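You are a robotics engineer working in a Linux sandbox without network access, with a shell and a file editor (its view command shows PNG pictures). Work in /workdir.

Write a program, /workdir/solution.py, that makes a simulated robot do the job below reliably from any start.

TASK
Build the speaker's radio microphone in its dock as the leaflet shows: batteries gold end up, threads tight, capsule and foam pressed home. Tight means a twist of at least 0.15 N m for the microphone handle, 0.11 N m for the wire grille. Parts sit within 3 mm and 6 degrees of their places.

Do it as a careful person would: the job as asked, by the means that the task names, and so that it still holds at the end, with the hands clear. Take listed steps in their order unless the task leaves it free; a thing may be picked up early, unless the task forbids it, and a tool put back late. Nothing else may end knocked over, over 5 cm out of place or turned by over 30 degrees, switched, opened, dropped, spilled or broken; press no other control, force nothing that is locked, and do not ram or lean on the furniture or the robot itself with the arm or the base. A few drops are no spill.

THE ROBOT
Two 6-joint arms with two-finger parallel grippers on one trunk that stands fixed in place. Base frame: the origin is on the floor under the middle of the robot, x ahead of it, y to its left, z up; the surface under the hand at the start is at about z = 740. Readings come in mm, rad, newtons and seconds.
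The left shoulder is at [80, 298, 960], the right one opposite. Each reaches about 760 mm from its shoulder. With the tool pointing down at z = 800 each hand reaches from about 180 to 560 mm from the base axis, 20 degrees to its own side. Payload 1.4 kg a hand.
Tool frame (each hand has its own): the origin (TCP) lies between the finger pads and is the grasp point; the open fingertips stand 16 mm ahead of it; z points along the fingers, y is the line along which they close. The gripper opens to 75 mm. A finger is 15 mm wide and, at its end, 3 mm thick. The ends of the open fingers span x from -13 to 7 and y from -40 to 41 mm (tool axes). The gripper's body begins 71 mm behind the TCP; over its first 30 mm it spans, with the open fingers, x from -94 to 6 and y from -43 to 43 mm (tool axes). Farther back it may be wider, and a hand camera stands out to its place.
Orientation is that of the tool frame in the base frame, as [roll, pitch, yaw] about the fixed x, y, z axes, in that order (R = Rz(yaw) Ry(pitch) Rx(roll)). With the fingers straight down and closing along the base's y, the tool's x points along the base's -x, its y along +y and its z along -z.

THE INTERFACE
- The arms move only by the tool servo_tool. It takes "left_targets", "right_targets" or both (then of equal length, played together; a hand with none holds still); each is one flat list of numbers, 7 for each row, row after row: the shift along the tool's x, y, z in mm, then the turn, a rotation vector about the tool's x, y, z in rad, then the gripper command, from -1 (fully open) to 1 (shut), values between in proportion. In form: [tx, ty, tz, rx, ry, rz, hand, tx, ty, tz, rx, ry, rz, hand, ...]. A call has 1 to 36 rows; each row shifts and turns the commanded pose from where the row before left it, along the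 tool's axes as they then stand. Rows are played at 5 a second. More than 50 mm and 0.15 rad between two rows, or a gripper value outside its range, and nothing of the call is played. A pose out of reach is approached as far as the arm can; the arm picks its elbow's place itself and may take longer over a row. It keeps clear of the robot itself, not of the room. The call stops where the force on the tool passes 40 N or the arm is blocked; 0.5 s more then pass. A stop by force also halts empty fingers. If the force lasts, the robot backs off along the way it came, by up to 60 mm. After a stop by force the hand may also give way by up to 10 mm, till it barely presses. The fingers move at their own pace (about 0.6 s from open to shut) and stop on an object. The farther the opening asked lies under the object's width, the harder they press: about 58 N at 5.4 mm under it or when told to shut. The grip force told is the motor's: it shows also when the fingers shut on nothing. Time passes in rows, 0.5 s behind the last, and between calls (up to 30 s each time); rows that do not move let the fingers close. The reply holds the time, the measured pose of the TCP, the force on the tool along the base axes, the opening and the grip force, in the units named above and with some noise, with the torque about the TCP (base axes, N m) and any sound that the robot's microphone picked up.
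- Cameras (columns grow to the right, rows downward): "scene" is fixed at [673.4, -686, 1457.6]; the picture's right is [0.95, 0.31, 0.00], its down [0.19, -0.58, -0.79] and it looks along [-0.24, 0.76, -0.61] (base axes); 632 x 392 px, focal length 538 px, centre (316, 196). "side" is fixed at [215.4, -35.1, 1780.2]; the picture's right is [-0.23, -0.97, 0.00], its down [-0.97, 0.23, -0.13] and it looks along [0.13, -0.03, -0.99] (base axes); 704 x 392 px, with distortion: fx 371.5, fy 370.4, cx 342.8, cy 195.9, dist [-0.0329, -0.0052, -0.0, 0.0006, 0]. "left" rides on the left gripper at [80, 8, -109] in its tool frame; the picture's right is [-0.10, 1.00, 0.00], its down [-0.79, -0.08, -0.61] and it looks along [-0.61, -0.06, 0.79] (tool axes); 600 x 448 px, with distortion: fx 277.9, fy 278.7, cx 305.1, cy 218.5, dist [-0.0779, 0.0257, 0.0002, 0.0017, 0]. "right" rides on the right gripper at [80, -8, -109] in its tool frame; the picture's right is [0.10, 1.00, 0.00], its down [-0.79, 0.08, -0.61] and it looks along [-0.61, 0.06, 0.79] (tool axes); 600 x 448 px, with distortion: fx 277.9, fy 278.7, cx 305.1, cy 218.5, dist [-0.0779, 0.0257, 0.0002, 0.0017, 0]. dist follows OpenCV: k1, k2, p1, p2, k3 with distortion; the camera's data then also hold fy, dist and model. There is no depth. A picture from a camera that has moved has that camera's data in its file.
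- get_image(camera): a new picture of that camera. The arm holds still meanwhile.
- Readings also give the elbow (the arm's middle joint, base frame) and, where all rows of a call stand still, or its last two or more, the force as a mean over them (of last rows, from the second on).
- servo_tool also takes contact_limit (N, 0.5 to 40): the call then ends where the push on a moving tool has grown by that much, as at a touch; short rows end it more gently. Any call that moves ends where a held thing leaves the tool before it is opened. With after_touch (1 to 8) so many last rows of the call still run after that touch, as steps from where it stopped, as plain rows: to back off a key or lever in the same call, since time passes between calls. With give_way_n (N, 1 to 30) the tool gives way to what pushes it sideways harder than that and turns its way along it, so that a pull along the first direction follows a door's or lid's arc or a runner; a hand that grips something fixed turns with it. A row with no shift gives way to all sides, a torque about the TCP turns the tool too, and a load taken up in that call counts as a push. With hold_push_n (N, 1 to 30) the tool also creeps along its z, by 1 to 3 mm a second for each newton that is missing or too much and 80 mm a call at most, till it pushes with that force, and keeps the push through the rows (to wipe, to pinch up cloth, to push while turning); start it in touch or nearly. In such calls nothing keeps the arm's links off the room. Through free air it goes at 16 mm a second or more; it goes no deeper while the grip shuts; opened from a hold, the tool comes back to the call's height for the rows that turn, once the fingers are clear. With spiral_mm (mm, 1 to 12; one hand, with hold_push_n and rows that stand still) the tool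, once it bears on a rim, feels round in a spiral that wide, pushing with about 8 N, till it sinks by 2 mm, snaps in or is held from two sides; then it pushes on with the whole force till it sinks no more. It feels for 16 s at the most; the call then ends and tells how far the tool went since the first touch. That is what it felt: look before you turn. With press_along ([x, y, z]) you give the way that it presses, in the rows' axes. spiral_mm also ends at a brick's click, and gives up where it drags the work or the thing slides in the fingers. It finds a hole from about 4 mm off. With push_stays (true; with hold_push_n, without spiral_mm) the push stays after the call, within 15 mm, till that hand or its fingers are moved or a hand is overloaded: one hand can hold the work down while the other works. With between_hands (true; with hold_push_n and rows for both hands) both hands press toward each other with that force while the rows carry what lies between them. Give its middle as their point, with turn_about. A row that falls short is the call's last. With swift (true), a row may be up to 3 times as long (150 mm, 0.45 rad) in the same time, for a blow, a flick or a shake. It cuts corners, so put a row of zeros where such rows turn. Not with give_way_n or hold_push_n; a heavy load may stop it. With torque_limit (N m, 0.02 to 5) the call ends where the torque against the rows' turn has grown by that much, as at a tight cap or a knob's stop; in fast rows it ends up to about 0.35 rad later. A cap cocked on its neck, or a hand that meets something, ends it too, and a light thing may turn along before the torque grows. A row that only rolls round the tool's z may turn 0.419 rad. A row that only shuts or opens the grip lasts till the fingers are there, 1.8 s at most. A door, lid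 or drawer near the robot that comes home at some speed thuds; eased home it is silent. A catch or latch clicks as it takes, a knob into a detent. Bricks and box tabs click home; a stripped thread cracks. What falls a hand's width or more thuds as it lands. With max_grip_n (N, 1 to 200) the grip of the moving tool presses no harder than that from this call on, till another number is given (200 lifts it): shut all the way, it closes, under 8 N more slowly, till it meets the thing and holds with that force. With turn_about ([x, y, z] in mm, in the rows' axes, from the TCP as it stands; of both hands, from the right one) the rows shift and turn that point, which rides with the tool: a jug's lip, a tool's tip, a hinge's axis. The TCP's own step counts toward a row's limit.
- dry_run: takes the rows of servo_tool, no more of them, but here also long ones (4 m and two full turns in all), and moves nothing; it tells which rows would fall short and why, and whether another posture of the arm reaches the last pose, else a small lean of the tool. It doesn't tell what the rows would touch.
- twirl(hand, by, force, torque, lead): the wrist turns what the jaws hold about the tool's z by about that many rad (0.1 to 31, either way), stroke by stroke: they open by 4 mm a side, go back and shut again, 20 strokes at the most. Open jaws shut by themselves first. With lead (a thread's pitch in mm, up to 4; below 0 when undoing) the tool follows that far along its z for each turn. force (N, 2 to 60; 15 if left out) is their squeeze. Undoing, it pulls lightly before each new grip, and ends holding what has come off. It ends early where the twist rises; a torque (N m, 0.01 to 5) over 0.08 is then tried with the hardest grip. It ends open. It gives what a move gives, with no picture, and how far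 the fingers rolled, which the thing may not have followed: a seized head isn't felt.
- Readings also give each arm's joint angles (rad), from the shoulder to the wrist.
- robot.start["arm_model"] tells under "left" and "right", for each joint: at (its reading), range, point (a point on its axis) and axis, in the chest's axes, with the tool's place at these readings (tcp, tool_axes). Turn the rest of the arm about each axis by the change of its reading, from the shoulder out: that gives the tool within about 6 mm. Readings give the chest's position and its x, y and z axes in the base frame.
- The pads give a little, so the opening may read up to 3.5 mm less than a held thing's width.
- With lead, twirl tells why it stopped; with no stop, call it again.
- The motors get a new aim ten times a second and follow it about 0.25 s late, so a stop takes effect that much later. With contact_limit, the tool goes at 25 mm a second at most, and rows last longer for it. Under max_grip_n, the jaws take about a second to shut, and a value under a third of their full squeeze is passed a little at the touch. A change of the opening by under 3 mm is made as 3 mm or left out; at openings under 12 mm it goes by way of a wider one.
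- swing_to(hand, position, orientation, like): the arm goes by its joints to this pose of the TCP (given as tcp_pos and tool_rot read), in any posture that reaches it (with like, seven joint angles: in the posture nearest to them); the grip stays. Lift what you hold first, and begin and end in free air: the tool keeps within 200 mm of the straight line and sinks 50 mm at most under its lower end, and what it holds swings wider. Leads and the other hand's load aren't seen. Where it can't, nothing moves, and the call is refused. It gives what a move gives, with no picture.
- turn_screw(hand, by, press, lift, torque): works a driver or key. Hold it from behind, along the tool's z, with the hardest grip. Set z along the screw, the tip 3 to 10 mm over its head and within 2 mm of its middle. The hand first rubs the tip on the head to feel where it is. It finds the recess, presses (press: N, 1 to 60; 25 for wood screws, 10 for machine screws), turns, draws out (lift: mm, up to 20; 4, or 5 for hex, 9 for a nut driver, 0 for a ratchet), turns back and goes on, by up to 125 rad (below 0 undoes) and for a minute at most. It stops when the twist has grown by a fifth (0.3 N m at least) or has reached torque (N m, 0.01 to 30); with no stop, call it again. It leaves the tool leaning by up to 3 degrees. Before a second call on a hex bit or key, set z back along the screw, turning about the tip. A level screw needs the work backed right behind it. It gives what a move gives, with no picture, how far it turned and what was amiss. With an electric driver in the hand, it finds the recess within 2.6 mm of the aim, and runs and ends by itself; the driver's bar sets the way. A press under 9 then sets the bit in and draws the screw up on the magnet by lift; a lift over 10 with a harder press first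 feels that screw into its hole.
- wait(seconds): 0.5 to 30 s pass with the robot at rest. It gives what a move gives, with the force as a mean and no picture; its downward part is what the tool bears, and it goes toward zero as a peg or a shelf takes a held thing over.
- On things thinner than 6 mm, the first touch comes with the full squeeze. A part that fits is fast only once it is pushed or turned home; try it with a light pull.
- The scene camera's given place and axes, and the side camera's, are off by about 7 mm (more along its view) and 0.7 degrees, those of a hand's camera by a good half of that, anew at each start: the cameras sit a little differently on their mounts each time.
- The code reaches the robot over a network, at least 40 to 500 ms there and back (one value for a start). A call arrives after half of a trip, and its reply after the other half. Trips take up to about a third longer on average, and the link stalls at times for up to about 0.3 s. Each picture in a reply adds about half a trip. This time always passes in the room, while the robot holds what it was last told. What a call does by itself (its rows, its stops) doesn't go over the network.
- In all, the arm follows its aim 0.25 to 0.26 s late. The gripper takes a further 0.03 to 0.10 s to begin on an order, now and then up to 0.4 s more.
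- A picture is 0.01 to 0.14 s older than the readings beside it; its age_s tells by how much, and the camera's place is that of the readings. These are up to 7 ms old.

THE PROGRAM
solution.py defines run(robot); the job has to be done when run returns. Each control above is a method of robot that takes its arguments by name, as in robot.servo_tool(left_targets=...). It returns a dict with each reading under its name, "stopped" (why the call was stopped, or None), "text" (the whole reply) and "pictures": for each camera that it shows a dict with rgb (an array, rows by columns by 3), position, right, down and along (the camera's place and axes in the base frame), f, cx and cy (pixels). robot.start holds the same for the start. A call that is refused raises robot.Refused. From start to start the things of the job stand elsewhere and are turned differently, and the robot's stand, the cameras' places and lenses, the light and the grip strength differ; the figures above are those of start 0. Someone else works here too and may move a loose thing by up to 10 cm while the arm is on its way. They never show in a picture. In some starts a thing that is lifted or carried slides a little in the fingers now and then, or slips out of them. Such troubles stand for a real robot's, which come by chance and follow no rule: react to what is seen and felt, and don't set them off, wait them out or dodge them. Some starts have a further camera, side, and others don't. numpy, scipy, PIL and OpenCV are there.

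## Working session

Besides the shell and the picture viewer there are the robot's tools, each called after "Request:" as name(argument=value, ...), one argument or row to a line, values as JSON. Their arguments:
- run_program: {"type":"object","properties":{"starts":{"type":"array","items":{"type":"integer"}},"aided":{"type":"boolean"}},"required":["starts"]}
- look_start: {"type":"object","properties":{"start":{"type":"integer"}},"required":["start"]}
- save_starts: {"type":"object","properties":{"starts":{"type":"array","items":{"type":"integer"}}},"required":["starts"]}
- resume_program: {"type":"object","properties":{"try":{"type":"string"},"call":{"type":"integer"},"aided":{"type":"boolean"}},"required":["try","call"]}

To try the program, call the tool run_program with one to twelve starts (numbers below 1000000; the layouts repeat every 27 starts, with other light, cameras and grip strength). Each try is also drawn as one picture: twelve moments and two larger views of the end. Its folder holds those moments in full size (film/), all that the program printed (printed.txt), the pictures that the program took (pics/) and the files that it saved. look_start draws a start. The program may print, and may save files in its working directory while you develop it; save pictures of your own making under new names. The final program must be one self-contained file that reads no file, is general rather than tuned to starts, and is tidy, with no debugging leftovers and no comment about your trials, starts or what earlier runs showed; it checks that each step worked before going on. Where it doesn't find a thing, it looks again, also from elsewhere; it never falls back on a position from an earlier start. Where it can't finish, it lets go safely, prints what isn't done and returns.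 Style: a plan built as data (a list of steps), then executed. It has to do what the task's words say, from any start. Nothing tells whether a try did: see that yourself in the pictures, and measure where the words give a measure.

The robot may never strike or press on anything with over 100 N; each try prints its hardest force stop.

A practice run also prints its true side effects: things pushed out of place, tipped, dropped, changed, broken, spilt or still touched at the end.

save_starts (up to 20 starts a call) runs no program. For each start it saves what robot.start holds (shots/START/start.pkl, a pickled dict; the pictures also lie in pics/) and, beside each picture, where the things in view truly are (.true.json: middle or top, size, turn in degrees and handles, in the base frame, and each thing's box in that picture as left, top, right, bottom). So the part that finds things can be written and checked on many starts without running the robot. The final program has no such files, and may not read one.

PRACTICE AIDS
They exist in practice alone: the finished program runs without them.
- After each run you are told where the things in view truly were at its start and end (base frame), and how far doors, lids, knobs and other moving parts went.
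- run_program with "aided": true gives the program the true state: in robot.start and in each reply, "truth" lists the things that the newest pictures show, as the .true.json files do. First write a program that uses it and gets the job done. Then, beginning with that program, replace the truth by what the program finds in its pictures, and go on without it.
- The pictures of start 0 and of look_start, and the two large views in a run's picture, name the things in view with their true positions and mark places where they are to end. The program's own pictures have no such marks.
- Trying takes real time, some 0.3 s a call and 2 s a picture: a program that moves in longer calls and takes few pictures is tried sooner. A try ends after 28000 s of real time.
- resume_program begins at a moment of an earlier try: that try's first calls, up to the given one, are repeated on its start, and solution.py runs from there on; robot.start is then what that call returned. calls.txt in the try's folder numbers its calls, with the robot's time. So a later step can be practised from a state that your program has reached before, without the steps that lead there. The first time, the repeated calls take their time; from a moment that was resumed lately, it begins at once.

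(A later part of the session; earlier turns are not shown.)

```bash
cd /workdir && wc -l src/*.py && cat solution.py && ls tools && cat tools/aided.py && cat tools/dev.py
```

```text
    73 src/a_geo.py
    77 src/b_chain.py
   165 src/c_shapes.py
    98 src/d_picture.py
   275 src/e_belief.py
   169 src/f_arm.py
   187 src/g_cell.py
   302 src/h_finding.py
   261 src/i_planning.py
   175 src/j_handling.py
   210 src/k_mating.py
    81 src/l_job.py
  2073 total
DRILL=[8,8,8]
exec(open('/workdir/tools/drops.py').read())
__pycache__
aided.py
ba0.py
bafing.py
cal1.py
cal2.py
cal3.py
cal4.py
collect.py
colours.py
colplot.py
common.py
crops.py
det.py
dev.py
dims.py
drops.py
ed.py
exp.py
exparm.py
fallen.py
fit0.py
fric.py
geo.py
heldz.py
ideal.py
kin.py
mounts.py
peck.py
peek.py
reach.py
rerun.py
reseek.py
resid.py
summ.py
trace.py
exec(open('/workdir/tools/dev.py').read())
import traceback
class Aided(Job):
    def n(s): return len(s.robot.log) - 1 + s.robot.__dict__.get('base', 0)
    def look(s, arm):
        s.view = v = Job.look(s, arm); return v
    def confirm(s, arm, *things):
        s.view = None
        try: return Job.confirm(s, arm, *things)
        finally:
            v = s.view; ts = [t for t in (arm.load, *things) if t]
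            print('  [%d] %s w%.1f' % (s.n(), arm.name[0], arm.width), ' '.join('%s:%s' % (t.name[:7], v and v.seen.get(t) and '%.2f/%d/%.1f' % (v.seen[t].score, v.seen[t].count, v.seen[t].share)) for t in ts), end=''); tell(s, s.robot, ts[0]) if ts and ts[0].name in s.robot.T else print()
    def do(s, step, thing):
        v, s.view = getattr(s, 'view', None), None
        checkpoint(s, s.robot, str(s.n())); print('STEP', step.part)
        Job.do(s, step, thing)
    def pick(s, thing, c):
        print('  pick', thing.name, c.arm.name, 'cost %.1f opening %.0f direct %s' % (c.cost, c.opening, c.direct)); return Job.pick(s, thing, c)
    def insert(s, arm, mate, seat, held):
        n = s.n(); print('  insert', arm.load and arm.load.name, 'tip', apply(inv(held()), [0, 0, 15.2]), 'slant %.0f' % np.degrees(np.arccos(-held()[2, 2])))
        try: Job.insert(s, arm, mate, seat, held)
        finally: print('  inserted after %s%d calls at' % ('' if arm.load else 'T', s.n() - n), (arm.world() @ held() - seat())[:3, 3])
    def screw(s, t, torque):
        try: Job.screw(s, t, torque)
        finally: print('  screwed', t.name, 'turned %.1f' % t.turned)
    def stroke(s, arm, t, path, torque):
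        r = Job.stroke(s, arm, t, path, torque); print('   stroke', len(path), 'turned %.1f' % t.turned, r, 'max twist %.2f' % max(x[2].get(arm.name + '_ft_torque', [0] * 3)[2] for x in s.robot.log[-3:])); return r
    def press(s, t, opening):
        n = len(s.robot.log)
        try: Job.press(s, t, opening)
        finally: print('  pressed', t.name, 'heard', s.heard, 'max force %.0f' % max(x[2].get(s.active.name + '_force', [0] * 3)[2] for x in s.robot.log[n - 1:]))
    def survey(s, *a, **k):
        v = Job.survey(s, *a, **k); print('  [%d] survey: %d views, missing %s' % (s.n(), len(v), [t.name for t in s.missing()])); return v
    def review(s, place):
        print('  [%d] review at' % s.n(), place); Job.review(s, place)
mic.Aided = Aided; Aided.__module__ = 'mic'
class Tee:
    def __init__(s): s.f = open('out.txt', 'w', buffering=1); s.o = sys.stdout
    def write(s, t):
        s.f.write(t)
        if t.startswith(('Setback', 'While', 'Not done', 'The mic', 'Traceback')): s.o.write(t + '\n')
    def flush(s): pass
def run(robot):
    sys.stdout = Tee()
    spy = Spy(robot); c = Aided(spy); t0 = time.process_time()
    try: c.execute(PLAN)
    except Exception: print('Traceback ' + traceback.format_exc()[-900:])
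    finally: spy.save(); print('calls', len(spy.log), 'cpu %.0f' % (time.process_time() - t0))
# development harness: loads src/*.py into one namespace, adds logging and truth helpers
import glob, pickle, time, sys, os
import types
if 'mic' not in sys.modules:
    sys.modules['mic'] = types.ModuleType('mic')
    for _f in sorted(glob.glob('/workdir/src/*.py')): exec(compile(open(_f).read(), _f, 'exec'), sys.modules['mic'].__dict__)
from mic import *
import mic
np.set_printoptions(precision=1, suppress=True, linewidth=170)
LONG = {'microphone dock': 'dock', 'battery barrel': 'barrel', 'slim battery': 'battery', 'six-sided ring': 'six-sided ring', 'channel ring': 'channel ring', 'microphone handle': 'handle', 'microphone capsule': 'capsule', 'wire grille': 'grille', 'foam windscreen': 'foam', 'cell holder': 'cell holder', 'capsule holder': 'capsule holder'}
def tpose(t):
    n = LONG[t['name']]; S = SHAPES[n]; yaw = np.radians(t['yaw'])
    if t['tilt'] < 45: return frame([*t['centre'][:2], t['foot_top_z'][0]]) @ turn(Z, yaw)
    c = np.array(t['centre'], float); c[2] = 740 + S.radius
    return frame(c) @ turn(Z, yaw + np.pi) @ turn(Y, np.pi / 2) @ frame(-S.middle)
class Spy:
    """wraps the robot; logs every call and reply"""
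    def __init__(s, robot):
        s.robot, s.start, s.Refused, s.log, s.T = robot, robot.start, robot.Refused, [('start', {}, robot.start)], {}
        s.note(robot.start)
    def note(s, r):
        t = r.get('truth') or []
        for n in set(x['name'] for x in t):
            if n in LONG: s.T[LONG[n]] = [x for x in t if x['name'] == n]
    def __getattr__(s, name):
        def f(**k):
            r = getattr(s.robot, name)(**k); s.log.append((name, k, r)); s.note(r)
            if r.get('stopped'): print('   [%d] stopped: %s' % (len(s.log) - 1, r['stopped']))
            return r
        return f
    def save(s): pickle.dump(s.log, open('log.pkl', 'wb'))
    def extra(s):
        return ' | '.join(l for l in s.log[-1][2]['text'].split('\n') if not l.startswith(('stops so', 'left_', 'right_', 'chest', 'time', 'left joints', 'right joints')))
class Replay:
    """plays a log back as a robot"""
    class Refused(Exception): pass
    def __init__(s, path): s.log = pickle.load(open(path, 'rb')); s.start = s.log[0][2]; s.i = 0
    def __getattr__(s, name):
        def f(**k):
            s.i += 1; assert s.log[s.i][0] == name, (s.i, name, s.log[s.i][0]); return s.log[s.i][2]
        return f
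def seed(cell, truth, spread=8):
    for t in truth or []:
        if t['name'] in LONG:
            same = [x for x in cell.things if x.name == LONG[t['name']]]; T = tpose(t)
            if any(x.pose is not None and (len(same) == 1 or norm(x.world()[:3, 3] - T[:3, 3]) < 35) for x in same): continue
            for x in same:
                if x.pose is None: x.lay(T, spread, .05); break
def draw(view, s=2, g=.7):
    pic = view.picture; im = cv2.resize((255 * (pic.rgb / 255.) ** g).astype(np.uint8), None, fx=s, fy=s, interpolation=cv2.INTER_CUBIC)
    for t in view.bodies:
        if not t.known or t.name == 'palm': continue
        o = view.outline(*view.setting(t), 3.5)
        if o:
            for u in o.pixels: cv2.circle(im, tuple(np.round((u + .5) * s - .5).astype(int)), 1, (255, 0, 255), -1)
    return im
def save(im, path): cv2.imwrite(path, im[..., ::-1])
def sheet(ims, cols, path):
    h = max(i.shape[0] for i in ims); w = max(i.shape[1] for i in ims); S = np.zeros(((len(ims) + cols - 1) // cols * h, cols * w, 3), np.uint8)
    for n, i in enumerate(ims): S[n // cols * h:n // cols * h + i.shape[0], n % cols * w:n % cols * w + i.shape[1]] = i
    save(S, path)
def replay_views(path, seeding=True):
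    """feeds a log's readings and pictures through the estimator (no grasps)"""
    R = Replay(path); c = Cell(R); seed(c, R.start.get('truth'))
    for i, (name, k, r) in enumerate(R.log[1:], 1):
        if name == 'get_image':
            if k['camera'] not in ('left', 'right'): continue
            R.i = i - 1; v = c.look(c.arms[k['camera'] == 'right']); yield c, v, r; seed(c, r.get('truth'))
        elif 'left_tcp_pos' in r:
            for a in c.arms: a.read(r)

def checkpoint(c, spy, tag):
    r, c.robot, rep, c.reply = c.robot, None, c.reply, None; c.calls = len(spy.log) - 1 + spy.__dict__.get('base', 0)
    pickle.dump(c, open(f'cp_{tag}.pkl', 'wb')); c.robot, c.reply = r, rep
    print(f'== checkpoint {tag} at call {c.calls}')
def restore(path, spy, calls=None):
    c = pickle.load(open(path, 'rb')); c.robot = spy; spy.base = calls or c.calls; c.reply = spy.start
    for t in c.things: t.shape = SHAPES[t.name]; t.__dict__.setdefault('snapped', False); t.__dict__.setdefault('sighted', False); t.__dict__.setdefault('stops', [])
    c.dock, c.parts = c.things[0], c.things[:10]
    for a in c.arms:
        a.__dict__.setdefault('adrift', False); a.__dict__.setdefault('woods', [])
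        if isinstance(spy, Spy) and a.name + '_force' in spy.start and np.abs(np.array(spy.start[a.name + '_joint angles'])[JOINTS] - a.reading).max() > .05: print('Traceback RESUME DIVERGED', a.name)
        for k, f in a.fingers.items(): f.shape = FINGERS[k]
    return c
def part(c, n, i=0): return [t for t in c.things if t.name == n][i]
def tell(c, spy, *things):
    for t in things:
        if t.name not in spy.T: continue
        W = t.world(); x = min(spy.T[t.name], key=lambda x: norm(x['centre'] - t.middle()))
        print(' est %s t%.1f y%.0f | %s t%s y%s z%s' % (t.middle(), np.degrees(np.arccos(min(1, W[2, 2]))), np.degrees(np.arctan2(W[1, 0], W[0, 0])), x['centre'], x['tilt'], x['yaw'], x['foot_top_z']))
def scores(v): return ' '.join('%s %.2f' % (t.name[:7], f.score) for t, f in v.seen.items() if f)

def tr(spy, *names): return ' '.join('%s %s z%s t%s y%.0f' % (n[:4], x['centre'][:2], x['foot_top_z'][0], x['tilt'], x['yaw']) for n in names for x in spy.T.get(n, []))
```

```bash
cd /workdir && cat src/a_geo.py src/b_chain.py src/c_shapes.py
```

```text
from collections import namedtuple

import cv2
import numpy as np
from scipy.spatial.transform import Rotation

TABLE = 740.0
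X, Y, Z = np.eye(3)


# ---------------------------------------------------------------- frames

def rot(v):
    return Rotation.from_rotvec(v).as_matrix()


def rotvec(R):
    return Rotation.from_matrix(R).as_rotvec()


def frame(p=(0, 0, 0), R=np.eye(3)):
    p, R = np.asarray(p, float), np.asarray(R, float)
    T = np.zeros(np.broadcast_shapes(p.shape[:-1], R.shape[:-2]) + (4, 4))
    T[..., :3, :3], T[..., :3, 3], T[..., 3, 3] = R, p, 1
    return T


def turn(axis, angle, about=np.zeros(3)):
    R = rot(np.asarray(angle, float)[..., None] * axis)
    return frame(about - R @ about, R)


def inv(T):
    R = np.swapaxes(T[..., :3, :3], -1, -2)
    return frame(-(R @ T[..., :3, 3:])[..., 0], R)


def apply(T, P):
    P = np.asarray(P, float)
    if P.ndim == 1:
        return T[..., :3, :3] @ P + T[..., :3, 3]
    return P @ np.swapaxes(T[..., :3, :3], -1, -2) + T[..., None, :3, 3]


def norm(v):
    return np.linalg.norm(v, axis=-1)


def unit(v):
    return v / (norm(v)[..., None] + 1e-12)


def step(d):
    """The frame that a shift and a rotation vector make."""
    return frame(d[:3], rot(d[3:]))


def unstep(T):
    return np.r_[T[:3, 3], rotvec(T[:3, :3])]


def adjoint(T):
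    """Carries a small step from the axes of T into the axes that T is given in."""
    R = T[:3, :3]
    return np.block([[R, np.cross(T[:3, 3], R.T).T], [np.zeros((3, 3)), R]])


def raised(T, by):
    return frame(np.asarray(by, float)[..., None] * Z) @ T


DOWN = turn(Y, np.pi)
SPINS = turn(Z, np.arange(24) * np.pi / 12)
# ---------------------------------------------------------------- arm kinematics

JOINTS = [0, 1, 3, 4, 5, 6]
STRAIGHT, LEAST_BEND = .24, .52


class Chain:
    """One arm: a swivel, three parallel hinges and a two-axis wrist."""

    def __init__(self, model, chest):
        self.at = np.array(model['at'])[JOINTS]
        self.axes = unit(np.array(model['axis'])[JOINTS])
        self.points = np.array(model['point'])[JOINTS] + chest
        self.low, self.high = np.array(model['range'])[JOINTS].T
        self.low[2] = LEAST_BEND
        self.tool = frame(np.add(model['tcp'], chest), rot(rotvec(np.transpose(model['tool_axes']))))
        self.foot = self.points[0]
        self.wrist = self.points[4] + self.axes[4] * (self.axes[4] @ (self.points[5] - self.points[4]))
        self.plane = frame(self.foot, np.c_[np.cross(self.axes[1], Z), self.axes[1], Z])

    def links(self, q):
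        T, out = np.eye(4), []
        for i in range(6):
            T = T @ turn(self.axes[i], q[..., i] - self.at[i], self.points[i])
            out.append(T)
        return out

    def fk(self, q):
        return self.links(q)[-1] @ self.tool

    def twists(self, q):
        """Each joint's motion as a small step in base axes, one column a joint."""
        L = self.links(q)
        return np.array([adjoint(L[i]) @ np.r_[np.cross(self.points[i], self.axes[i]), self.axes[i]]
                         for i in range(6)]).T

    def weight(self, q):
        """A rough gravity torque on each joint, N m."""
        L, P = self.links(q), self.points
        masses = [(1, (P[1] + P[2]) / 2, 1.5), (2, (P[2] + P[3]) / 2, 1.), (3, P[4], .45), (4, P[5], .4),
                  (5, apply(self.tool, [-35, 0, -90]), .7)]
        tw = self.twists(q)
        torque = np.zeros(6)
        for link, centre, kg in masses:
            rise = (tw[:3] + np.cross(tw[3:].T, apply(L[link], centre)).T)[2]
            torque[:link + 1] -= kg * 9.81e-3 * rise[:link + 1]
        return torque

    def ik(self, T):
        """Joint angles for tool poses, elbow up; not a number where the wrist is out of reach."""
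        to_plane = inv(self.plane)
        W = apply(to_plane @ T, apply(inv(self.tool), self.wrist))
        swivel = np.arctan2(W[..., 1], W[..., 0])
        a = self.axes @ self.plane[:3, :3]
        rest = np.c_[a[4], np.cross(a[5], a[4]), a[5]]
        R = (turn(Z, -swivel) @ to_plane @ T @ inv(self.tool) @ self.plane)[..., :3, :3]
        lean = np.arcsin(np.clip(a[5, 1], -1, 1))
        z = R @ a[5]
        side = np.arcsin(np.clip(z[..., 1], -1, 1))
        pitch = (np.arctan2(z[..., 0], z[..., 2]) - np.arctan2(a[5, 0], a[5, 2]) + np.pi) % (2 * np.pi) - np.pi
        yaw = (side - lean) * np.sign(np.cross(a[4], a[5])[1])
        spin = rest.T @ (turn(a[4], -yaw) @ turn(Y, -pitch))[..., :3, :3] @ R @ rest
        roll = np.arctan2(spin[..., 1, 0], spin[..., 0, 0])
        shoulder, elbow, hinge, wrist = (complex(p[2], p[0]) for p in apply(to_plane, [*self.points[1:4], self.wrist]))
        goal = W[..., 2] + 1j * np.hypot(W[..., 0], W[..., 1]) - (wrist - hinge) * np.exp(1j * pitch) - shoulder
        upper, fore = elbow - shoulder, hinge - elbow
        with np.errstate(invalid='ignore'):
            bend = np.arccos((abs(goal) ** 2 - abs(upper) ** 2 - abs(fore) ** 2) / (2 * abs(upper) * abs(fore)))
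        bend = bend - np.angle(fore / upper)
        lift = np.angle(goal * np.conj(upper + fore * np.exp(1j * bend)))
        q = self.at + np.stack([swivel * a[0, 2], lift, bend, pitch - lift - bend, yaw, roll], -1)
        middle = (self.low + self.high) / 2
        return (q - middle + np.pi) % (2 * np.pi) - np.pi + middle

    def room(self, q):
        """How far the joints are from their nearest stop, rad."""
        return np.nan_to_num(np.minimum(q - self.low, self.high - q).min(-1), nan=-1.)
# ---------------------------------------------------------------- shapes

OTHER, WOOD, GREY, YELLOW, GREEN, BROWN, BLACK = range(7)


class Convex:
    """A convex solid spanned by a stack of polygons. Each edge keeps the normals of its two faces."""

    def __init__(self, rings, hollow=False):
        V = np.array(rings, float)
        W = np.roll(V, -1, 1)
        n = V.shape[1]
        side = unit(np.cross(W[1:] - V[:-1], V[1:] - W[:-1]))
        self.normals = np.vstack([side.reshape(-1, 3), -Z, Z])
        self.offsets = (self.normals * np.vstack([V[:-1].reshape(-1, 3), V[0, 0], V[-1, 0]])).sum(1)
        self.points = V.reshape(-1, 3)
        wall = -side if hollow else side
        faces = np.concatenate([np.tile(-Z, (1, n, 1)), wall, np.tile(Z, (1, n, 1))])
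        groups = [(V, W, faces[:-1], faces[1:]), (V[:-1], V[1:], wall, np.roll(wall, 1, 1))]
        self.edges = np.concatenate([np.stack(g, 2).reshape(-1, 4, 3) for g in groups])
        low, high = self.points.min(0), self.points.max(0)
        self.middle, self.half, self.round = (low + high) / 2, (high - low) / 2, n > 4

    def span(self, eye, rays, margin):
        """The stretch of each ray that lies inside."""
        a, b = self.offsets + margin - self.normals @ eye, rays @ self.normals.T
        t = a / np.where(np.abs(b) < 1e-9, 1e-9, b)
        return np.maximum(np.where(b < 0, t, 0).max(1), 0), np.minimum(np.where(b >= 0, t, 1).min(1), 1)

    def gap(self, P):
        """Distance to the enclosing cylinder or box."""
        d = np.abs(P - self.middle)
        if self.round:
            out = np.hypot(d[..., 0], d[..., 1]) - self.half[0]
        else:
            out = np.maximum(d[..., 0] - self.half[0], d[..., 1] - self.half[1])
        up = d[..., 2] - self.half[2]
        return np.hypot(np.maximum(out, 0), np.maximum(up, 0)) + np.minimum(np.maximum(out, up), 0)


def lathe(profile, n=40, x=0., hollow=False):
    a = (np.arange(n) + .5) * 2 * np.pi / n
    grow = 1 + (np.pi / n) ** 2 / 3 * (n > 6)
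    return Convex([np.c_[x + grow * r * np.cos(a), grow * r * np.sin(a), np.full(n, z)] for r, z in profile], hollow)


def tube(r, z0, z1):
    return lathe([(r, z0), (r, z1)])


def bore(r, z0, z1, x=0.):
    return lathe([(r, z0), (r, z1)], 32, x, True)


def loft(levels, hollow=False):
    return Convex([[(x0, y0, z), (x1, y0, z), (x1, y1, z), (x0, y1, z)] for x0, x1, y0, y1, z in levels], hollow)


def block(w, d, z0, z1, x=0., hollow=False):
    return loft([(x - w / 2, x + w / 2, -d / 2, d / 2, z) for z in (z0, z1)], hollow)


def dome(r, z0, height):
    return [(max(r * np.cos(a), .3), z0 + height * np.sin(a)) for a in np.linspace(0, np.pi / 2, 9)]


def stripe(r, z):
    """A change of colour round a wall."""
    edges = tube(r, z, z + 1).edges[:40].copy()
    edges[:, 2] = edges[:, 3]
    edges[:, 3] *= .5
    return edges


def sole(r):
    """A circle on the foot, which shows from below only."""
    edges = tube(r, 0, 1).edges[:40].copy()
    edges[:, 3] = .5 * edges[:, 2]
    return edges


class Shape:
    """Solids less holes, upright on the origin. It looks the same `folds` times in a turn; 0 is round.

    `unseen` solids show no dependable edges, and `vague` is the share by which its size may mislead.
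    `paint` lists its colours from the foot up, each with the height at which it begins. A `ball` does not show its tilt.
    """

    def __init__(self, solids, holes=(), lines=(), folds=0, unseen=(), vague=.006, paint=((0, GREY),), ball=False):
        self.edges = np.concatenate([c.edges for c in (*solids, *holes)] + list(lines))
        solids = [*solids, *unseen]
        self.solids, self.holes, self.folds, self.vague, self.ball = solids, holes, folds, vague, ball
        self.levels, self.colours = (np.array(column) for column in zip(*paint))
        self.sharp = (self.edges[:, 2] * self.edges[:, 3]).sum(1) < .8
        self.points = np.vstack([c.points for c in solids])
        self.middle = (self.points.min(0) + self.points.max(0)) / 2
        self.size = norm(self.points - self.middle).max()
        self.height, self.radius = self.points[:, 2].max(), norm(self.points[:, :2]).max()
        ring = turn(Z, np.arange(12) * np.pi / 6)[:, :3, 0]
        self.skin = np.vstack([c.middle + ring * c.half + t * c.half[2] * Z for c in solids
                               for t in np.linspace(-1, 1, int(c.half[2] / 12) + 2)])

    def gap(self, P):
        return np.min([c.gap(P) for c in self.solids], 0)

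    def hides(self, eye, P, margin=-.05):
        rays, depth = P - eye, np.zeros(len(P))
        gaps = [h.span(eye, rays, -margin) for h in self.holes]
        for solid in self.solids:
            a, b = solid.span(eye, rays, margin)
            depth += np.maximum(b - a, 0)
            for c, d in gaps:
                depth -= np.maximum(np.minimum(b, d) - np.maximum(a, c), 0)
        return depth * norm(rays) > .3

    def colour(self, eye, P, up):
        """The colour that the eye meets on its way to each point; on a ball it is a reflection, and goes by `up`."""
        spans = [solid.span(eye, P - eye, 0) for solid in self.solids]
        met = eye + np.min([np.where(a < b, a, 1) for a, b in spans], 0)[:, None] * (P - eye)
        heights = self.middle[2] + (met - self.middle) @ (up if self.ball else Z)
        return self.colours[np.searchsorted(self.levels[1:], heights)]

    def outline(self, eye, spacing):
        """Points on the edges that the eye sees, the edges' directions, and which of them are contours."""
        A, B, n1, n2 = self.edges.transpose(1, 0, 2)
        f1, f2 = ((eye - A) * n1).sum(1) > 0, ((eye - A) * n2).sum(1) > 0
        shown = (f1 != f2) | (self.sharp & f1)
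        A, D, contour = A[shown], (B - A)[shown], (f1 != f2)[shown]
        run = np.r_[0, np.cumsum(norm(np.cross(D, unit(A - eye))))]
        s = np.arange(spacing / 2, run[-1], spacing)
        k = np.searchsorted(run, s) - 1
        P = A[k] + D[k] * ((s - run[k]) / (run[k + 1] - run[k]))[:, None]
        keep = ~self.hides(eye, P)
        return P[keep], unit(D[k[keep]]), contour[k[keep]]


def finger(side):
    levels = [(-94, 7, 3.6, 30, -71), (-64.96, 6.95, 3.64, 23.32, -50),
              (-28.37, 6.58, .69, 7.53, -11.31), (-5.74, 6.6, -.04, 2.76, 15.2)]
    levels = [(x0, x1, *sorted((side * y0, side * y1)), z) for x0, x1, y0, y1, z in levels]
    return Shape([loft(levels[i:i + 2]) for i in range(3)], folds=1)


SHAPES = {
    'dock': Shape([lathe([(55.9, 0), (55.9, 11.1), (55.4, 13.2), (34, 17.7)], 56), lathe([(34, 17.7), (29.8, 29.7)])],
                  [block(24.3, 16.4, 8, 29.7, hollow=True)], folds=2),
    'barrel': Shape([block(23.2, 15.3, 0, 21.6), tube(18, 21.6, 66.6), tube(16.63, 66.6, 76.8)],
                    [bore(7.04, 40, 76.8, x) for x in (-7.98, 7.98)], folds=2),
    'battery': Shape([tube(6.71, 0, 48.6), tube(2.6, 48.6, 50)], lines=[stripe(6.71, 34.6)], vague=.02,
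                     paint=[(0, OTHER), (.1, GREEN), (34.6, YELLOW), (48.4, OTHER)]),
    'handle': Shape([lathe([(18.45, 0), (19.05, 78.1)]), tube(15.05, 78.1, 104.6)],
                    [bore(5.9, 95, 104.6), bore(17.2, 0, 40)], vague=.01),
    'six-sided ring': Shape([lathe([(25.43, 0), (25.43, 8.1)], 6)], [bore(15.87, 0, 8.1)], folds=6, vague=.03),
    'channel ring': Shape([tube(19.87, 0, 7.7)], [bore(16.02, 0, 7.7)], vague=.01, paint=[(0, GREEN)]),
    'capsule': Shape([tube(5.83, 0, 8.2), lathe([(11.24, 8.2), (11.24, 28.6), (10.1, 30.5)])], vague=.02,
                     paint=[(0, YELLOW), (29, OTHER), (30.45, BLACK)]),
    'grille': Shape([lathe(dome(23.7, 28.6, 23.3), 32)], lines=[stripe(23.8, 26.7), sole(18), sole(15.6)], vague=.04,
                    unseen=[tube(18.8, 0, 12.6), lathe([(18, 12.6), (21.7, 18.7), (23.2, 24.6), (23.6, 28.6)], 32)],
                    paint=[(0, OTHER), (33, GREY)], ball=True),
    'foam': Shape([lathe([(29, 0), *dome(29.47, 22.9, 25)], 32)], vague=.03, paint=[(0, YELLOW)], ball=True),
    'cell holder': Shape([block(150, 59.9, 0, 25.4)], folds=2, paint=[(0, BROWN)]),
    'capsule holder': Shape([block(43.7, 43.7, 0, 15.5)], [bore(6.6, 5, 15.5)], folds=4, paint=[(0, BROWN)]),
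}
FINGERS = {side: finger(side) for side in (-1, 1)}
PALM = Shape([block(100, 86, -101, -71, -44), lathe([(30, -200), (30, -101)], 12, -44)], folds=1)
```

```bash
cd /workdir && cat src/d_picture.py src/e_belief.py
```

```text
# ---------------------------------------------------------------- pictures

OPPONENT = np.array([[.4, .4, .4], [.85, -.85, 0], [.5, .5, -1]], np.float32)
WOOD_HUE = np.array([.22, .46])
LIKENESS = np.eye(7)
LIKENESS[[GREEN, GREY, YELLOW, YELLOW, BROWN], [OTHER, OTHER, OTHER, WOOD, WOOD]] = .8, .5, .5, .45, .3
LIKENESS[BLACK, [OTHER, GREY, WOOD, BROWN]] = 1, 1, .6, .6


def classify(rgb, woods):
    """Each pixel's colour class, judged by log(red / green) and log(green / blue) against those of the table.

    `woods` collects the table's hue in this camera's pictures, and stands in where a picture does not show the table.
    """
    light = np.log(cv2.GaussianBlur(rgb.astype(np.float32), (0, 0), .8) + 8)
    hue, wood = light[..., :2] - light[..., 1:], WOOD_HUE
    for radius in (.25, .15, .1):
        near = hue[norm((hue - wood) * [1.5, 1]) < radius]
        wood = np.median(near, 0) if len(near) > 12000 else wood
    woods.append(wood)
    if len(woods) > 4 and norm(wood - np.median(woods, 0)) > .1:
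        wood = np.median(woods, 0)
    a, b = np.moveaxis(hue - wood, -1, 0)
    return np.select([(a < -.42) & (b > -.1), (b > .3) & (a > -.3), (b < -.27) & (b > -.8) & (np.abs(a + .2) < .17),
                      (a - .3 * b > .11) & (b > -.35), (a - .3 * b > -.1) & (b > -.22)],
                     [GREEN, YELLOW, GREY, BROWN, WOOD], OTHER).astype(np.uint8)


class Picture:
    def __init__(self, data, woods):
        self.rgb = data['rgb']
        self.focal = np.array([data['f'], data.get('fy', data['f'])])
        self.centre = np.array([data['cx'], data['cy']]) - .5
        self.lens = np.array(data.get('dist', np.zeros(5)), float)
        self.size = np.array(self.rgb.shape[1::-1])
        self.tones = cv2.GaussianBlur(self.rgb.astype(np.float32) @ OPPONENT.T, (0, 0), .7)
        self.classes, self.slants = classify(self.rgb, woods), None

    def pixel(self, P):
        depth = np.maximum(P[..., 2], 1.)
        x, y = P[..., 0] / depth, P[..., 1] / depth
        k1, k2, p1, p2, k3 = self.lens
        r = np.minimum(x * x + y * y, 3.)
        d = 1 + r * (k1 + r * (k2 + r * k3))
        return self.centre + self.focal * np.stack([x * d + 2 * p1 * x * y + p2 * (r + 2 * x * x),
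                                                    y * d + 2 * p2 * x * y + p1 * (r + 2 * y * y)], -1)

    def ray(self, uv):
        P = np.concatenate([(uv - self.centre) / self.focal, np.ones_like(uv[..., :1])], -1)
        for _ in range(6):
            P[..., :2] += (uv - self.pixel(P)) / self.focal
        return P

    def inside(self, uv, rim=3):
        return ((uv > rim) & (uv < self.size - 1 - rim)).all(-1)

    def flow(self, M, P):
        """How the pixels of a thing's points move with a small step of that thing: points by 2 by 6."""
        Q = apply(M, P)
        G = (self.pixel(Q[:, None] + .05 * M[:3, :3].T) - self.pixel(Q)[:, None]).transpose(0, 2, 1) / .05
        return np.concatenate([G, np.cross(P[:, None], G)], 2)

    @staticmethod
    def sample(image, uv):
        uv = uv.astype(np.float32)
        return cv2.remap(image, uv[..., 0], uv[..., 1], cv2.INTER_LINEAR, borderMode=cv2.BORDER_REPLICATE)

    def class_at(self, uv):
        u, v = np.moveaxis(np.clip(np.round(uv), 0, self.size - 1).astype(int), -1, 0)
        return self.classes[v, u]

    def find_edges(self, uv, normals, reach):
        """Along each normal, the offset of the most telling colour step, and its strength."""
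        s = np.arange(-reach - 1.5, reach + 1.51, .5)
        line = uv[:, None] + s[:, None] * normals[:, None]
        along = (normals[:, ::-1] * [1, -1])[:, None]
        profile = sum(self.sample(self.tones, line + k * along) for k in (-1, 0, 1)) / 3
        g = norm(profile[:, 2:] - profile[:, :-2])
        peak = (g[:, 1:-1] >= g[:, :-2]) & (g[:, 1:-1] > g[:, 2:])
        merit = np.sqrt(g[:, 1:-1]) * peak * np.exp(-.5 * (s[2:-2] / (.6 * reach)) ** 2)
        i, k = np.arange(len(uv)), merit.argmax(1) + 1
        a, b, c = g[i, k - 1], g[i, k], g[i, k + 1]
        return s[k + 1] + .25 * np.clip((a - c) / np.minimum(a - 2 * b + c, -1e-6), -1, 1), b * (merit.max(1) > 0)

    def match(self, uv, normals, reach):
        """How well an outline fits the picture's edges at each shift of up to `reach` pixels."""
        if self.slants is None:
            gx, gy = (cv2.Sobel(self.tones, -1, *order, scale=.125) for order in ((1, 0), (0, 1)))
            xx, xy, yy = (gx * gx).sum(2), (gx * gy).sum(2), (gy * gy).sum(2)
            total = xx + yy + 1e-6
            shares = [(np.cos(a) ** 2 * xx + np.sin(2 * a) * xy + np.sin(a) ** 2 * yy) / total
                      for a in np.arange(12) * np.pi / 12]
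            self.slants = np.array([cv2.GaussianBlur((share ** 4 * np.sqrt(total / (total + 36))).astype(np.float32),
                                                     (0, 0), .8) for share in shares])
        slant = np.round(np.arctan2(normals[:, 1], normals[:, 0]) * 12 / np.pi).astype(int) % 12
        s = np.arange(-reach, reach + 1)
        u, v = (np.clip(np.round(uv[:, [i]]).astype(int) + s, 0, self.size[i] - 1) for i in (0, 1))
        return self.slants[slant[:, None, None], v[:, :, None], u[:, None, :]].mean(0)
# ---------------------------------------------------------------- what is where

class Belief:
    """One Kalman filter over the arms' reading errors, the cameras' mounts and the poses of all things."""

    def __init__(self):
        self.cov, self.members = np.zeros((0, 0)), []

    def enrol(self, member, count):
        self.cov = np.pad(self.cov, (0, count))
        self.members.append(member)
        return slice(len(self.cov) - count, len(self.cov))

    def snapshot(self):
        return self.cov.copy(), [dict(vars(member)) for member in self.members]

    def restore(self, snapshot):
        self.cov = snapshot[0].copy()
        for member, fields in zip(self.members, snapshot[1]):
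            vars(member).update(fields)

    def relation(self, thing, other):
        """How a change of the state steps the thing, in its own axes, against the other."""
        J = thing.jacobian() - (other.jacobian() if other else 0)
        return adjoint(inv(thing.world())) @ J

    def doubt(self, thing, other):
        H = self.relation(thing, other)
        return H @ self.cov @ H.T

    def fuse(self, H, information, pull):
        PH = self.cov @ H.T
        gain = PH @ np.linalg.inv(np.eye(len(H)) + information @ H @ PH)
        self.cov = self.cov - gain @ information @ PH.T
        self.cov = (self.cov + self.cov.T) / 2
        for member in self.members:
            member.correct(gain @ pull)


class Thing:
    """A rigid thing with a pose on its parent: a hand, another thing, or None for the room."""

    def __init__(self, belief, name, shape=None, pose=None, parent=None):
        self.belief, self.name, self.shape, self.pose, self.parent = belief, name, shape, pose, parent
        self.slot = belief.enrol(self, 6)
        self.seat, self.turned, self.snapped, self.done, self.sighted = None, 0., False, False, False
        self.stops = []

    @property
    def stacked(self):
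        return isinstance(self.parent, Thing)

    @property
    def held(self):
        return self.parent is not None and not self.stacked

    @property
    def known(self):
        return self.pose is not None and (not self.stacked or self.parent.known)

    def world(self):
        return self.parent.world() @ self.pose if self.parent else self.pose

    def middle(self):
        return apply(self.world(), self.shape.middle)

    def jacobian(self):
        J = self.parent.jacobian() if self.parent else np.zeros((6, len(self.belief.cov)))
        J[:, self.slot] += adjoint(self.world())
        return J

    def correct(self, change):
        if self.pose is not None:
            self.pose = self.pose @ step(change[self.slot])

    def put(self, parent, pose, sigma, axes=None):
        self.parent, self.pose, self.sighted = parent, pose, False
        self.belief.cov[self.slot] = self.belief.cov[:, self.slot] = 0
        self.loosen(self.spread(sigma, axes))

    def spread(self, sigma, axes=None):
        """The covariance of shifts and turns about `axes`, a frame on the parent; by default the thing's own."""
        A = np.eye(6) if axes is None else adjoint(inv(self.pose) @ axes)
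        return A * np.square(sigma) @ A.T

    def loosen(self, spread):
        self.belief.cov[self.slot, self.slot] += spread

    def play(self):
        """How the thing may have shifted unnoticed: pushed over the table, or slid in the fingers."""
        if self.parent is None:
            return self.spread([3, 3, 0, 0, 0, .06], frame(self.middle()))
        if self.stacked:
            return self.spread([.3, .3, .5, .005, .005, .1])
        up = self.parent.world()[2]
        return (self.spread(np.r_[1.5, 0, 1.5, np.multiply([.01, .08, .02], not self.shape.ball)], frame())
                + self.spread([0, 0, 2.5, 0, 0, 0], turn(Y, np.arctan2(up[0], up[2]))))

    def lay(self, pose, spread, twist):
        """Takes the thing to rest on the table near that pose."""
        lean = .003 + .2 * abs(pose[2, 2]) * norm(pose[:2, 2])
        self.put(None, pose, [spread, spread, .2, lean, lean, twist], frame(apply(pose, self.shape.middle)))
        self.loosen(self.spread([0, 0, 0, 0, 0, .3 * (abs(pose[2, 2]) < .5)]))


Outline = namedtuple('Outline', 'points pixels normals flow contour share')
Fit = namedtuple('Fit', 'step information pull score share count')


class View:
    """A picture from a hand's camera, laid over the belief."""

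    def __init__(self, picture, camera, bodies):
        self.picture, self.camera, self.bodies, self.belief = picture, camera, bodies, camera.belief
        self.reading, self.seen = camera.parent.reading, {}

    def placed(self, thing):
        return inv(self.camera.world()) @ thing.world()

    def blockers(self, shape, M, own=None):
        """The other bodies that may stand in the line of sight to a shape."""
        to_camera, middle, found = inv(self.camera.world()), apply(M, shape.middle), []
        for body in self.bodies:
            if body is not own and body.known:
                B = to_camera @ body.world()
                c = apply(B, body.shape.middle)
                t = np.clip(c @ middle / (middle @ middle), 0, 1)
                if norm(c - t * middle) < body.shape.size + t * shape.size + 10:
                    found.append((body.shape, inv(B)))
        return found

    def setting(self, thing):
        M = self.placed(thing)
        return thing.shape, M, self.blockers(thing.shape, M, thing)

    def hidden(self, P, blockers):
        out = np.zeros(len(P), bool)
        for shape, M in blockers:
            out |= shape.hides(M[:3, 3], apply(M, P), 1.)
        return out

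    def outline(self, shape, M, blockers, spacing=2.5):
        pic, middle = self.picture, apply(M, shape.middle)
        if middle[2] < 50 or not pic.inside(pic.pixel(middle), -shape.size * pic.focal[0] / middle[2]):
            return None
        P, D, contour = shape.outline(inv(M)[:3, 3], spacing * middle[2] / pic.focal[0])
        if shape in FINGERS.values():
            keep = contour & (P[:, 2] > -38) & ((np.abs(D[:, 2]) > .1) | (P[:, 2] > 0))
            P, D, contour = P[keep], D[keep], contour[keep]
        uv = pic.pixel(apply(M, P))
        keep = pic.inside(uv) & ~self.hidden(apply(M, P), blockers)
        if keep.sum() < 8:
            return None
        P, D, uv = P[keep], D[keep], uv[keep]
        normals = unit(pic.pixel(apply(M, P + .1 * D)) - uv)[:, ::-1] * [-1, 1]
        flow = (pic.flow(M, P) * normals[:, :, None]).sum(1)
        flow[:, 5] *= shape.folds > 0
        return Outline(P, uv, normals, flow, contour[keep], keep.mean())

    def search(self, pixels, normals, doubt):
        """The likeliest shift of an outline whose place in the picture has that covariance."""
        reach = int(min(3.5 * np.sqrt(np.linalg.eigvalsh(doubt)[1]) + 2, 60))
        shifts = np.stack(np.meshgrid(*[np.arange(-reach, reach + 1)] * 2), -1)
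        distance = (shifts @ np.linalg.inv(doubt + np.eye(2)) * shifts).sum(-1)
        score = self.picture.match(pixels, normals, reach) * (1 - np.minimum(distance, 100) / 100)
        return shifts.reshape(-1, 2)[score.argmax()].astype(float), score.max()

    def align(self, things):
        """Turns a camera that is still poorly known till all outlines fit at once."""
        things = [t for t in things if t.known and self.outline(*self.setting(t), 8)]
        if len(things) < 2:
            return
        anchor = min(things, key=lambda t: np.trace(self.belief.doubt(t, self.camera)[3:5, 3:5]))
        M = self.placed(anchor)
        G = self.picture.flow(M, anchor.shape.middle[None])[0]
        doubt = G @ self.belief.doubt(anchor, self.camera) @ G.T
        if np.trace(doubt) < 2 * 4 ** 2:
            return
        best, best_score, settings = None, 0, [self.setting(t) for t in things]
        for roll in np.radians(np.arange(-8, 8.1, 2)):
            C = turn(Z, roll)
            for wide in (doubt, 9 * np.eye(2)):
                lines = [o for o in (self.outline(shape, C @ M, blockers, 7) for shape, M, blockers in settings) if o]
                if not lines:
                    break
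                pixels = np.vstack([o.pixels for o in lines])
                shift, score = self.search(pixels, np.vstack([o.normals for o in lines]), wide)
                a, b = unit(self.picture.ray(pixels.mean(0) + np.array([0 * shift, shift])))
                C = frame(R=rot(np.cross(a, b))) @ C
            if lines and score > best_score:
                best, best_score = C, score
        if best_score > .2:
            goals = [self.picture.pixel(apply(best @ self.placed(t), t.shape.middle)) for t in things]
            for thing, goal in zip(things, goals):
                self.pin(thing, goal, 6)

    def pin(self, thing, pixel, sigma):
        """Fuses where in the picture the middle of a thing is."""
        M, middle = self.placed(thing), thing.shape.middle
        H = self.picture.flow(M, middle[None])[0] @ self.belief.relation(thing, self.camera)
        self.belief.fuse(H, np.eye(2) / sigma ** 2, (pixel - self.picture.pixel(apply(M, middle))) / sigma ** 2)

    def colouring(self, shape, M, blockers, pixels):
        """The share of a shape's picture, within those outline pixels, that has the right colour."""
        uv = np.stack(np.meshgrid(*np.linspace(pixels.min(0), pixels.max(0), 18).T), -1).reshape(-1, 2)
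        rays, depth, eye = self.picture.ray(uv), apply(M, shape.middle)[2], inv(M)[:3, 3]
        P = apply(inv(M), rays * (depth + 3 * shape.size))
        wanted = shape.colour(eye, P, (self.camera.world() @ M)[2, :3])
        shown = shape.hides(eye, P, -.8) & ~self.hidden(rays * (depth - shape.size / 2), blockers) & (wanted != OTHER)
        return (LIKENESS[wanted, self.picture.class_at(uv)][shown].sum() + 2) / (shown.sum() + 3)

    def fit(self, thing, play=0.):
        """Fits the thing's edges to the picture, from where the belief has it."""
        doubt = self.belief.doubt(thing, self.camera) + play
        return self.fit_shape(*self.setting(thing), doubt, by_colour=not thing.held)

    def fit_shape(self, shape, M, blockers, S, by_colour=True):
        """Fits a shape that stands at M before the camera, give or take the covariance S."""
        line = self.outline(shape, M, blockers)
        if line is None:
            return None
        G = self.picture.flow(M, line.points.mean(0)[None])[0]
        doubt, d = G @ S @ G.T, np.zeros(6)
        if np.trace(doubt) > 2:
            d = S @ G.T @ np.linalg.solve(doubt + .1 * np.eye(2), self.search(line.pixels, line.normals, doubt)[0])
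        unsure = np.sqrt((line.flow @ S * line.flow).sum(1).max())
        for reach in (5, 4, 3, 3, 2, 2)[0 if unsure > 2 else 3:]:
            line = self.outline(shape, M @ step(d), blockers)
            if line is None:
                return None
            offset, strength = self.picture.find_edges(line.pixels, line.normals, reach)
            goal = offset + line.flow @ d
            for _ in range(3):
                miss = goal - line.flow @ d
                weight = 4 * strength ** 2 / (strength ** 2 + 25) / (1 + (miss / (.2 * reach)) ** 2)
                information, pull = line.flow.T * weight @ line.flow, line.flow.T @ (weight * goal)
                d = S @ np.linalg.solve(np.eye(6) + information @ S, pull)
        hits = (np.abs(goal - line.flow @ d) < .8) * strength ** 2 / (strength ** 2 + 16)
        colour = self.colouring(shape, M @ step(d), blockers, line.pixels) if by_colour else 1
        score = np.average(hits, weights=1. + 2 * line.contour) * min(colour / .65, 1)
        return Fit(d, information, pull, score, line.share, len(hits))

    def adopt(self, thing, fit):
        """Fuses a fit, allowing for the errors that all edges of a thing share."""
        M = self.placed(thing)
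        middle = apply(M, thing.shape.middle)
        mm = .12 * norm(middle) / self.picture.focal[0]
        angle = mm / min(thing.shape.size, 1.5 * thing.shape.radius)
        sight = M[:3, :3].T @ unit(middle)
        shared = np.diag([mm] * 3 + [angle] * 3) ** 2
        shared[:3, :3] += np.outer(sight, sight) * ((1.5 * angle + thing.shape.vague) * norm(middle)) ** 2
        A = adjoint(frame(thing.shape.middle))
        soften = np.linalg.inv(np.eye(6) + fit.information @ A @ shared @ A.T)
        self.belief.fuse(self.belief.relation(thing, self.camera), soften @ fit.information, soften @ fit.pull)

    def track(self, thing):
        """Fuses the thing's place in this picture if it is recognised, even if it has shifted a little.

        A load looks the same in every picture, so it is news only the first time and when it has slid.
        """
        fit, news = self.fit(thing), not (thing.held and thing.sighted)
        if fit and fit.score < .75:
            shifted = self.fit(thing, thing.play())
            if shifted and shifted.score > max(fit.score + .12, .5):
                thing.loosen(thing.play())
                fit, news = shifted, True
        if news and fit and fit.score > .45 and fit.count > 20:
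            self.adopt(thing, fit)
            thing.sighted = True
        self.seen[thing] = fit

    def shows(self, thing, share=.5):
        """Tells whether enough of the thing lay in sight to judge it by."""
        fit = self.seen.get(thing)
        return bool(fit) and fit.count > 20 and fit.share > share
```

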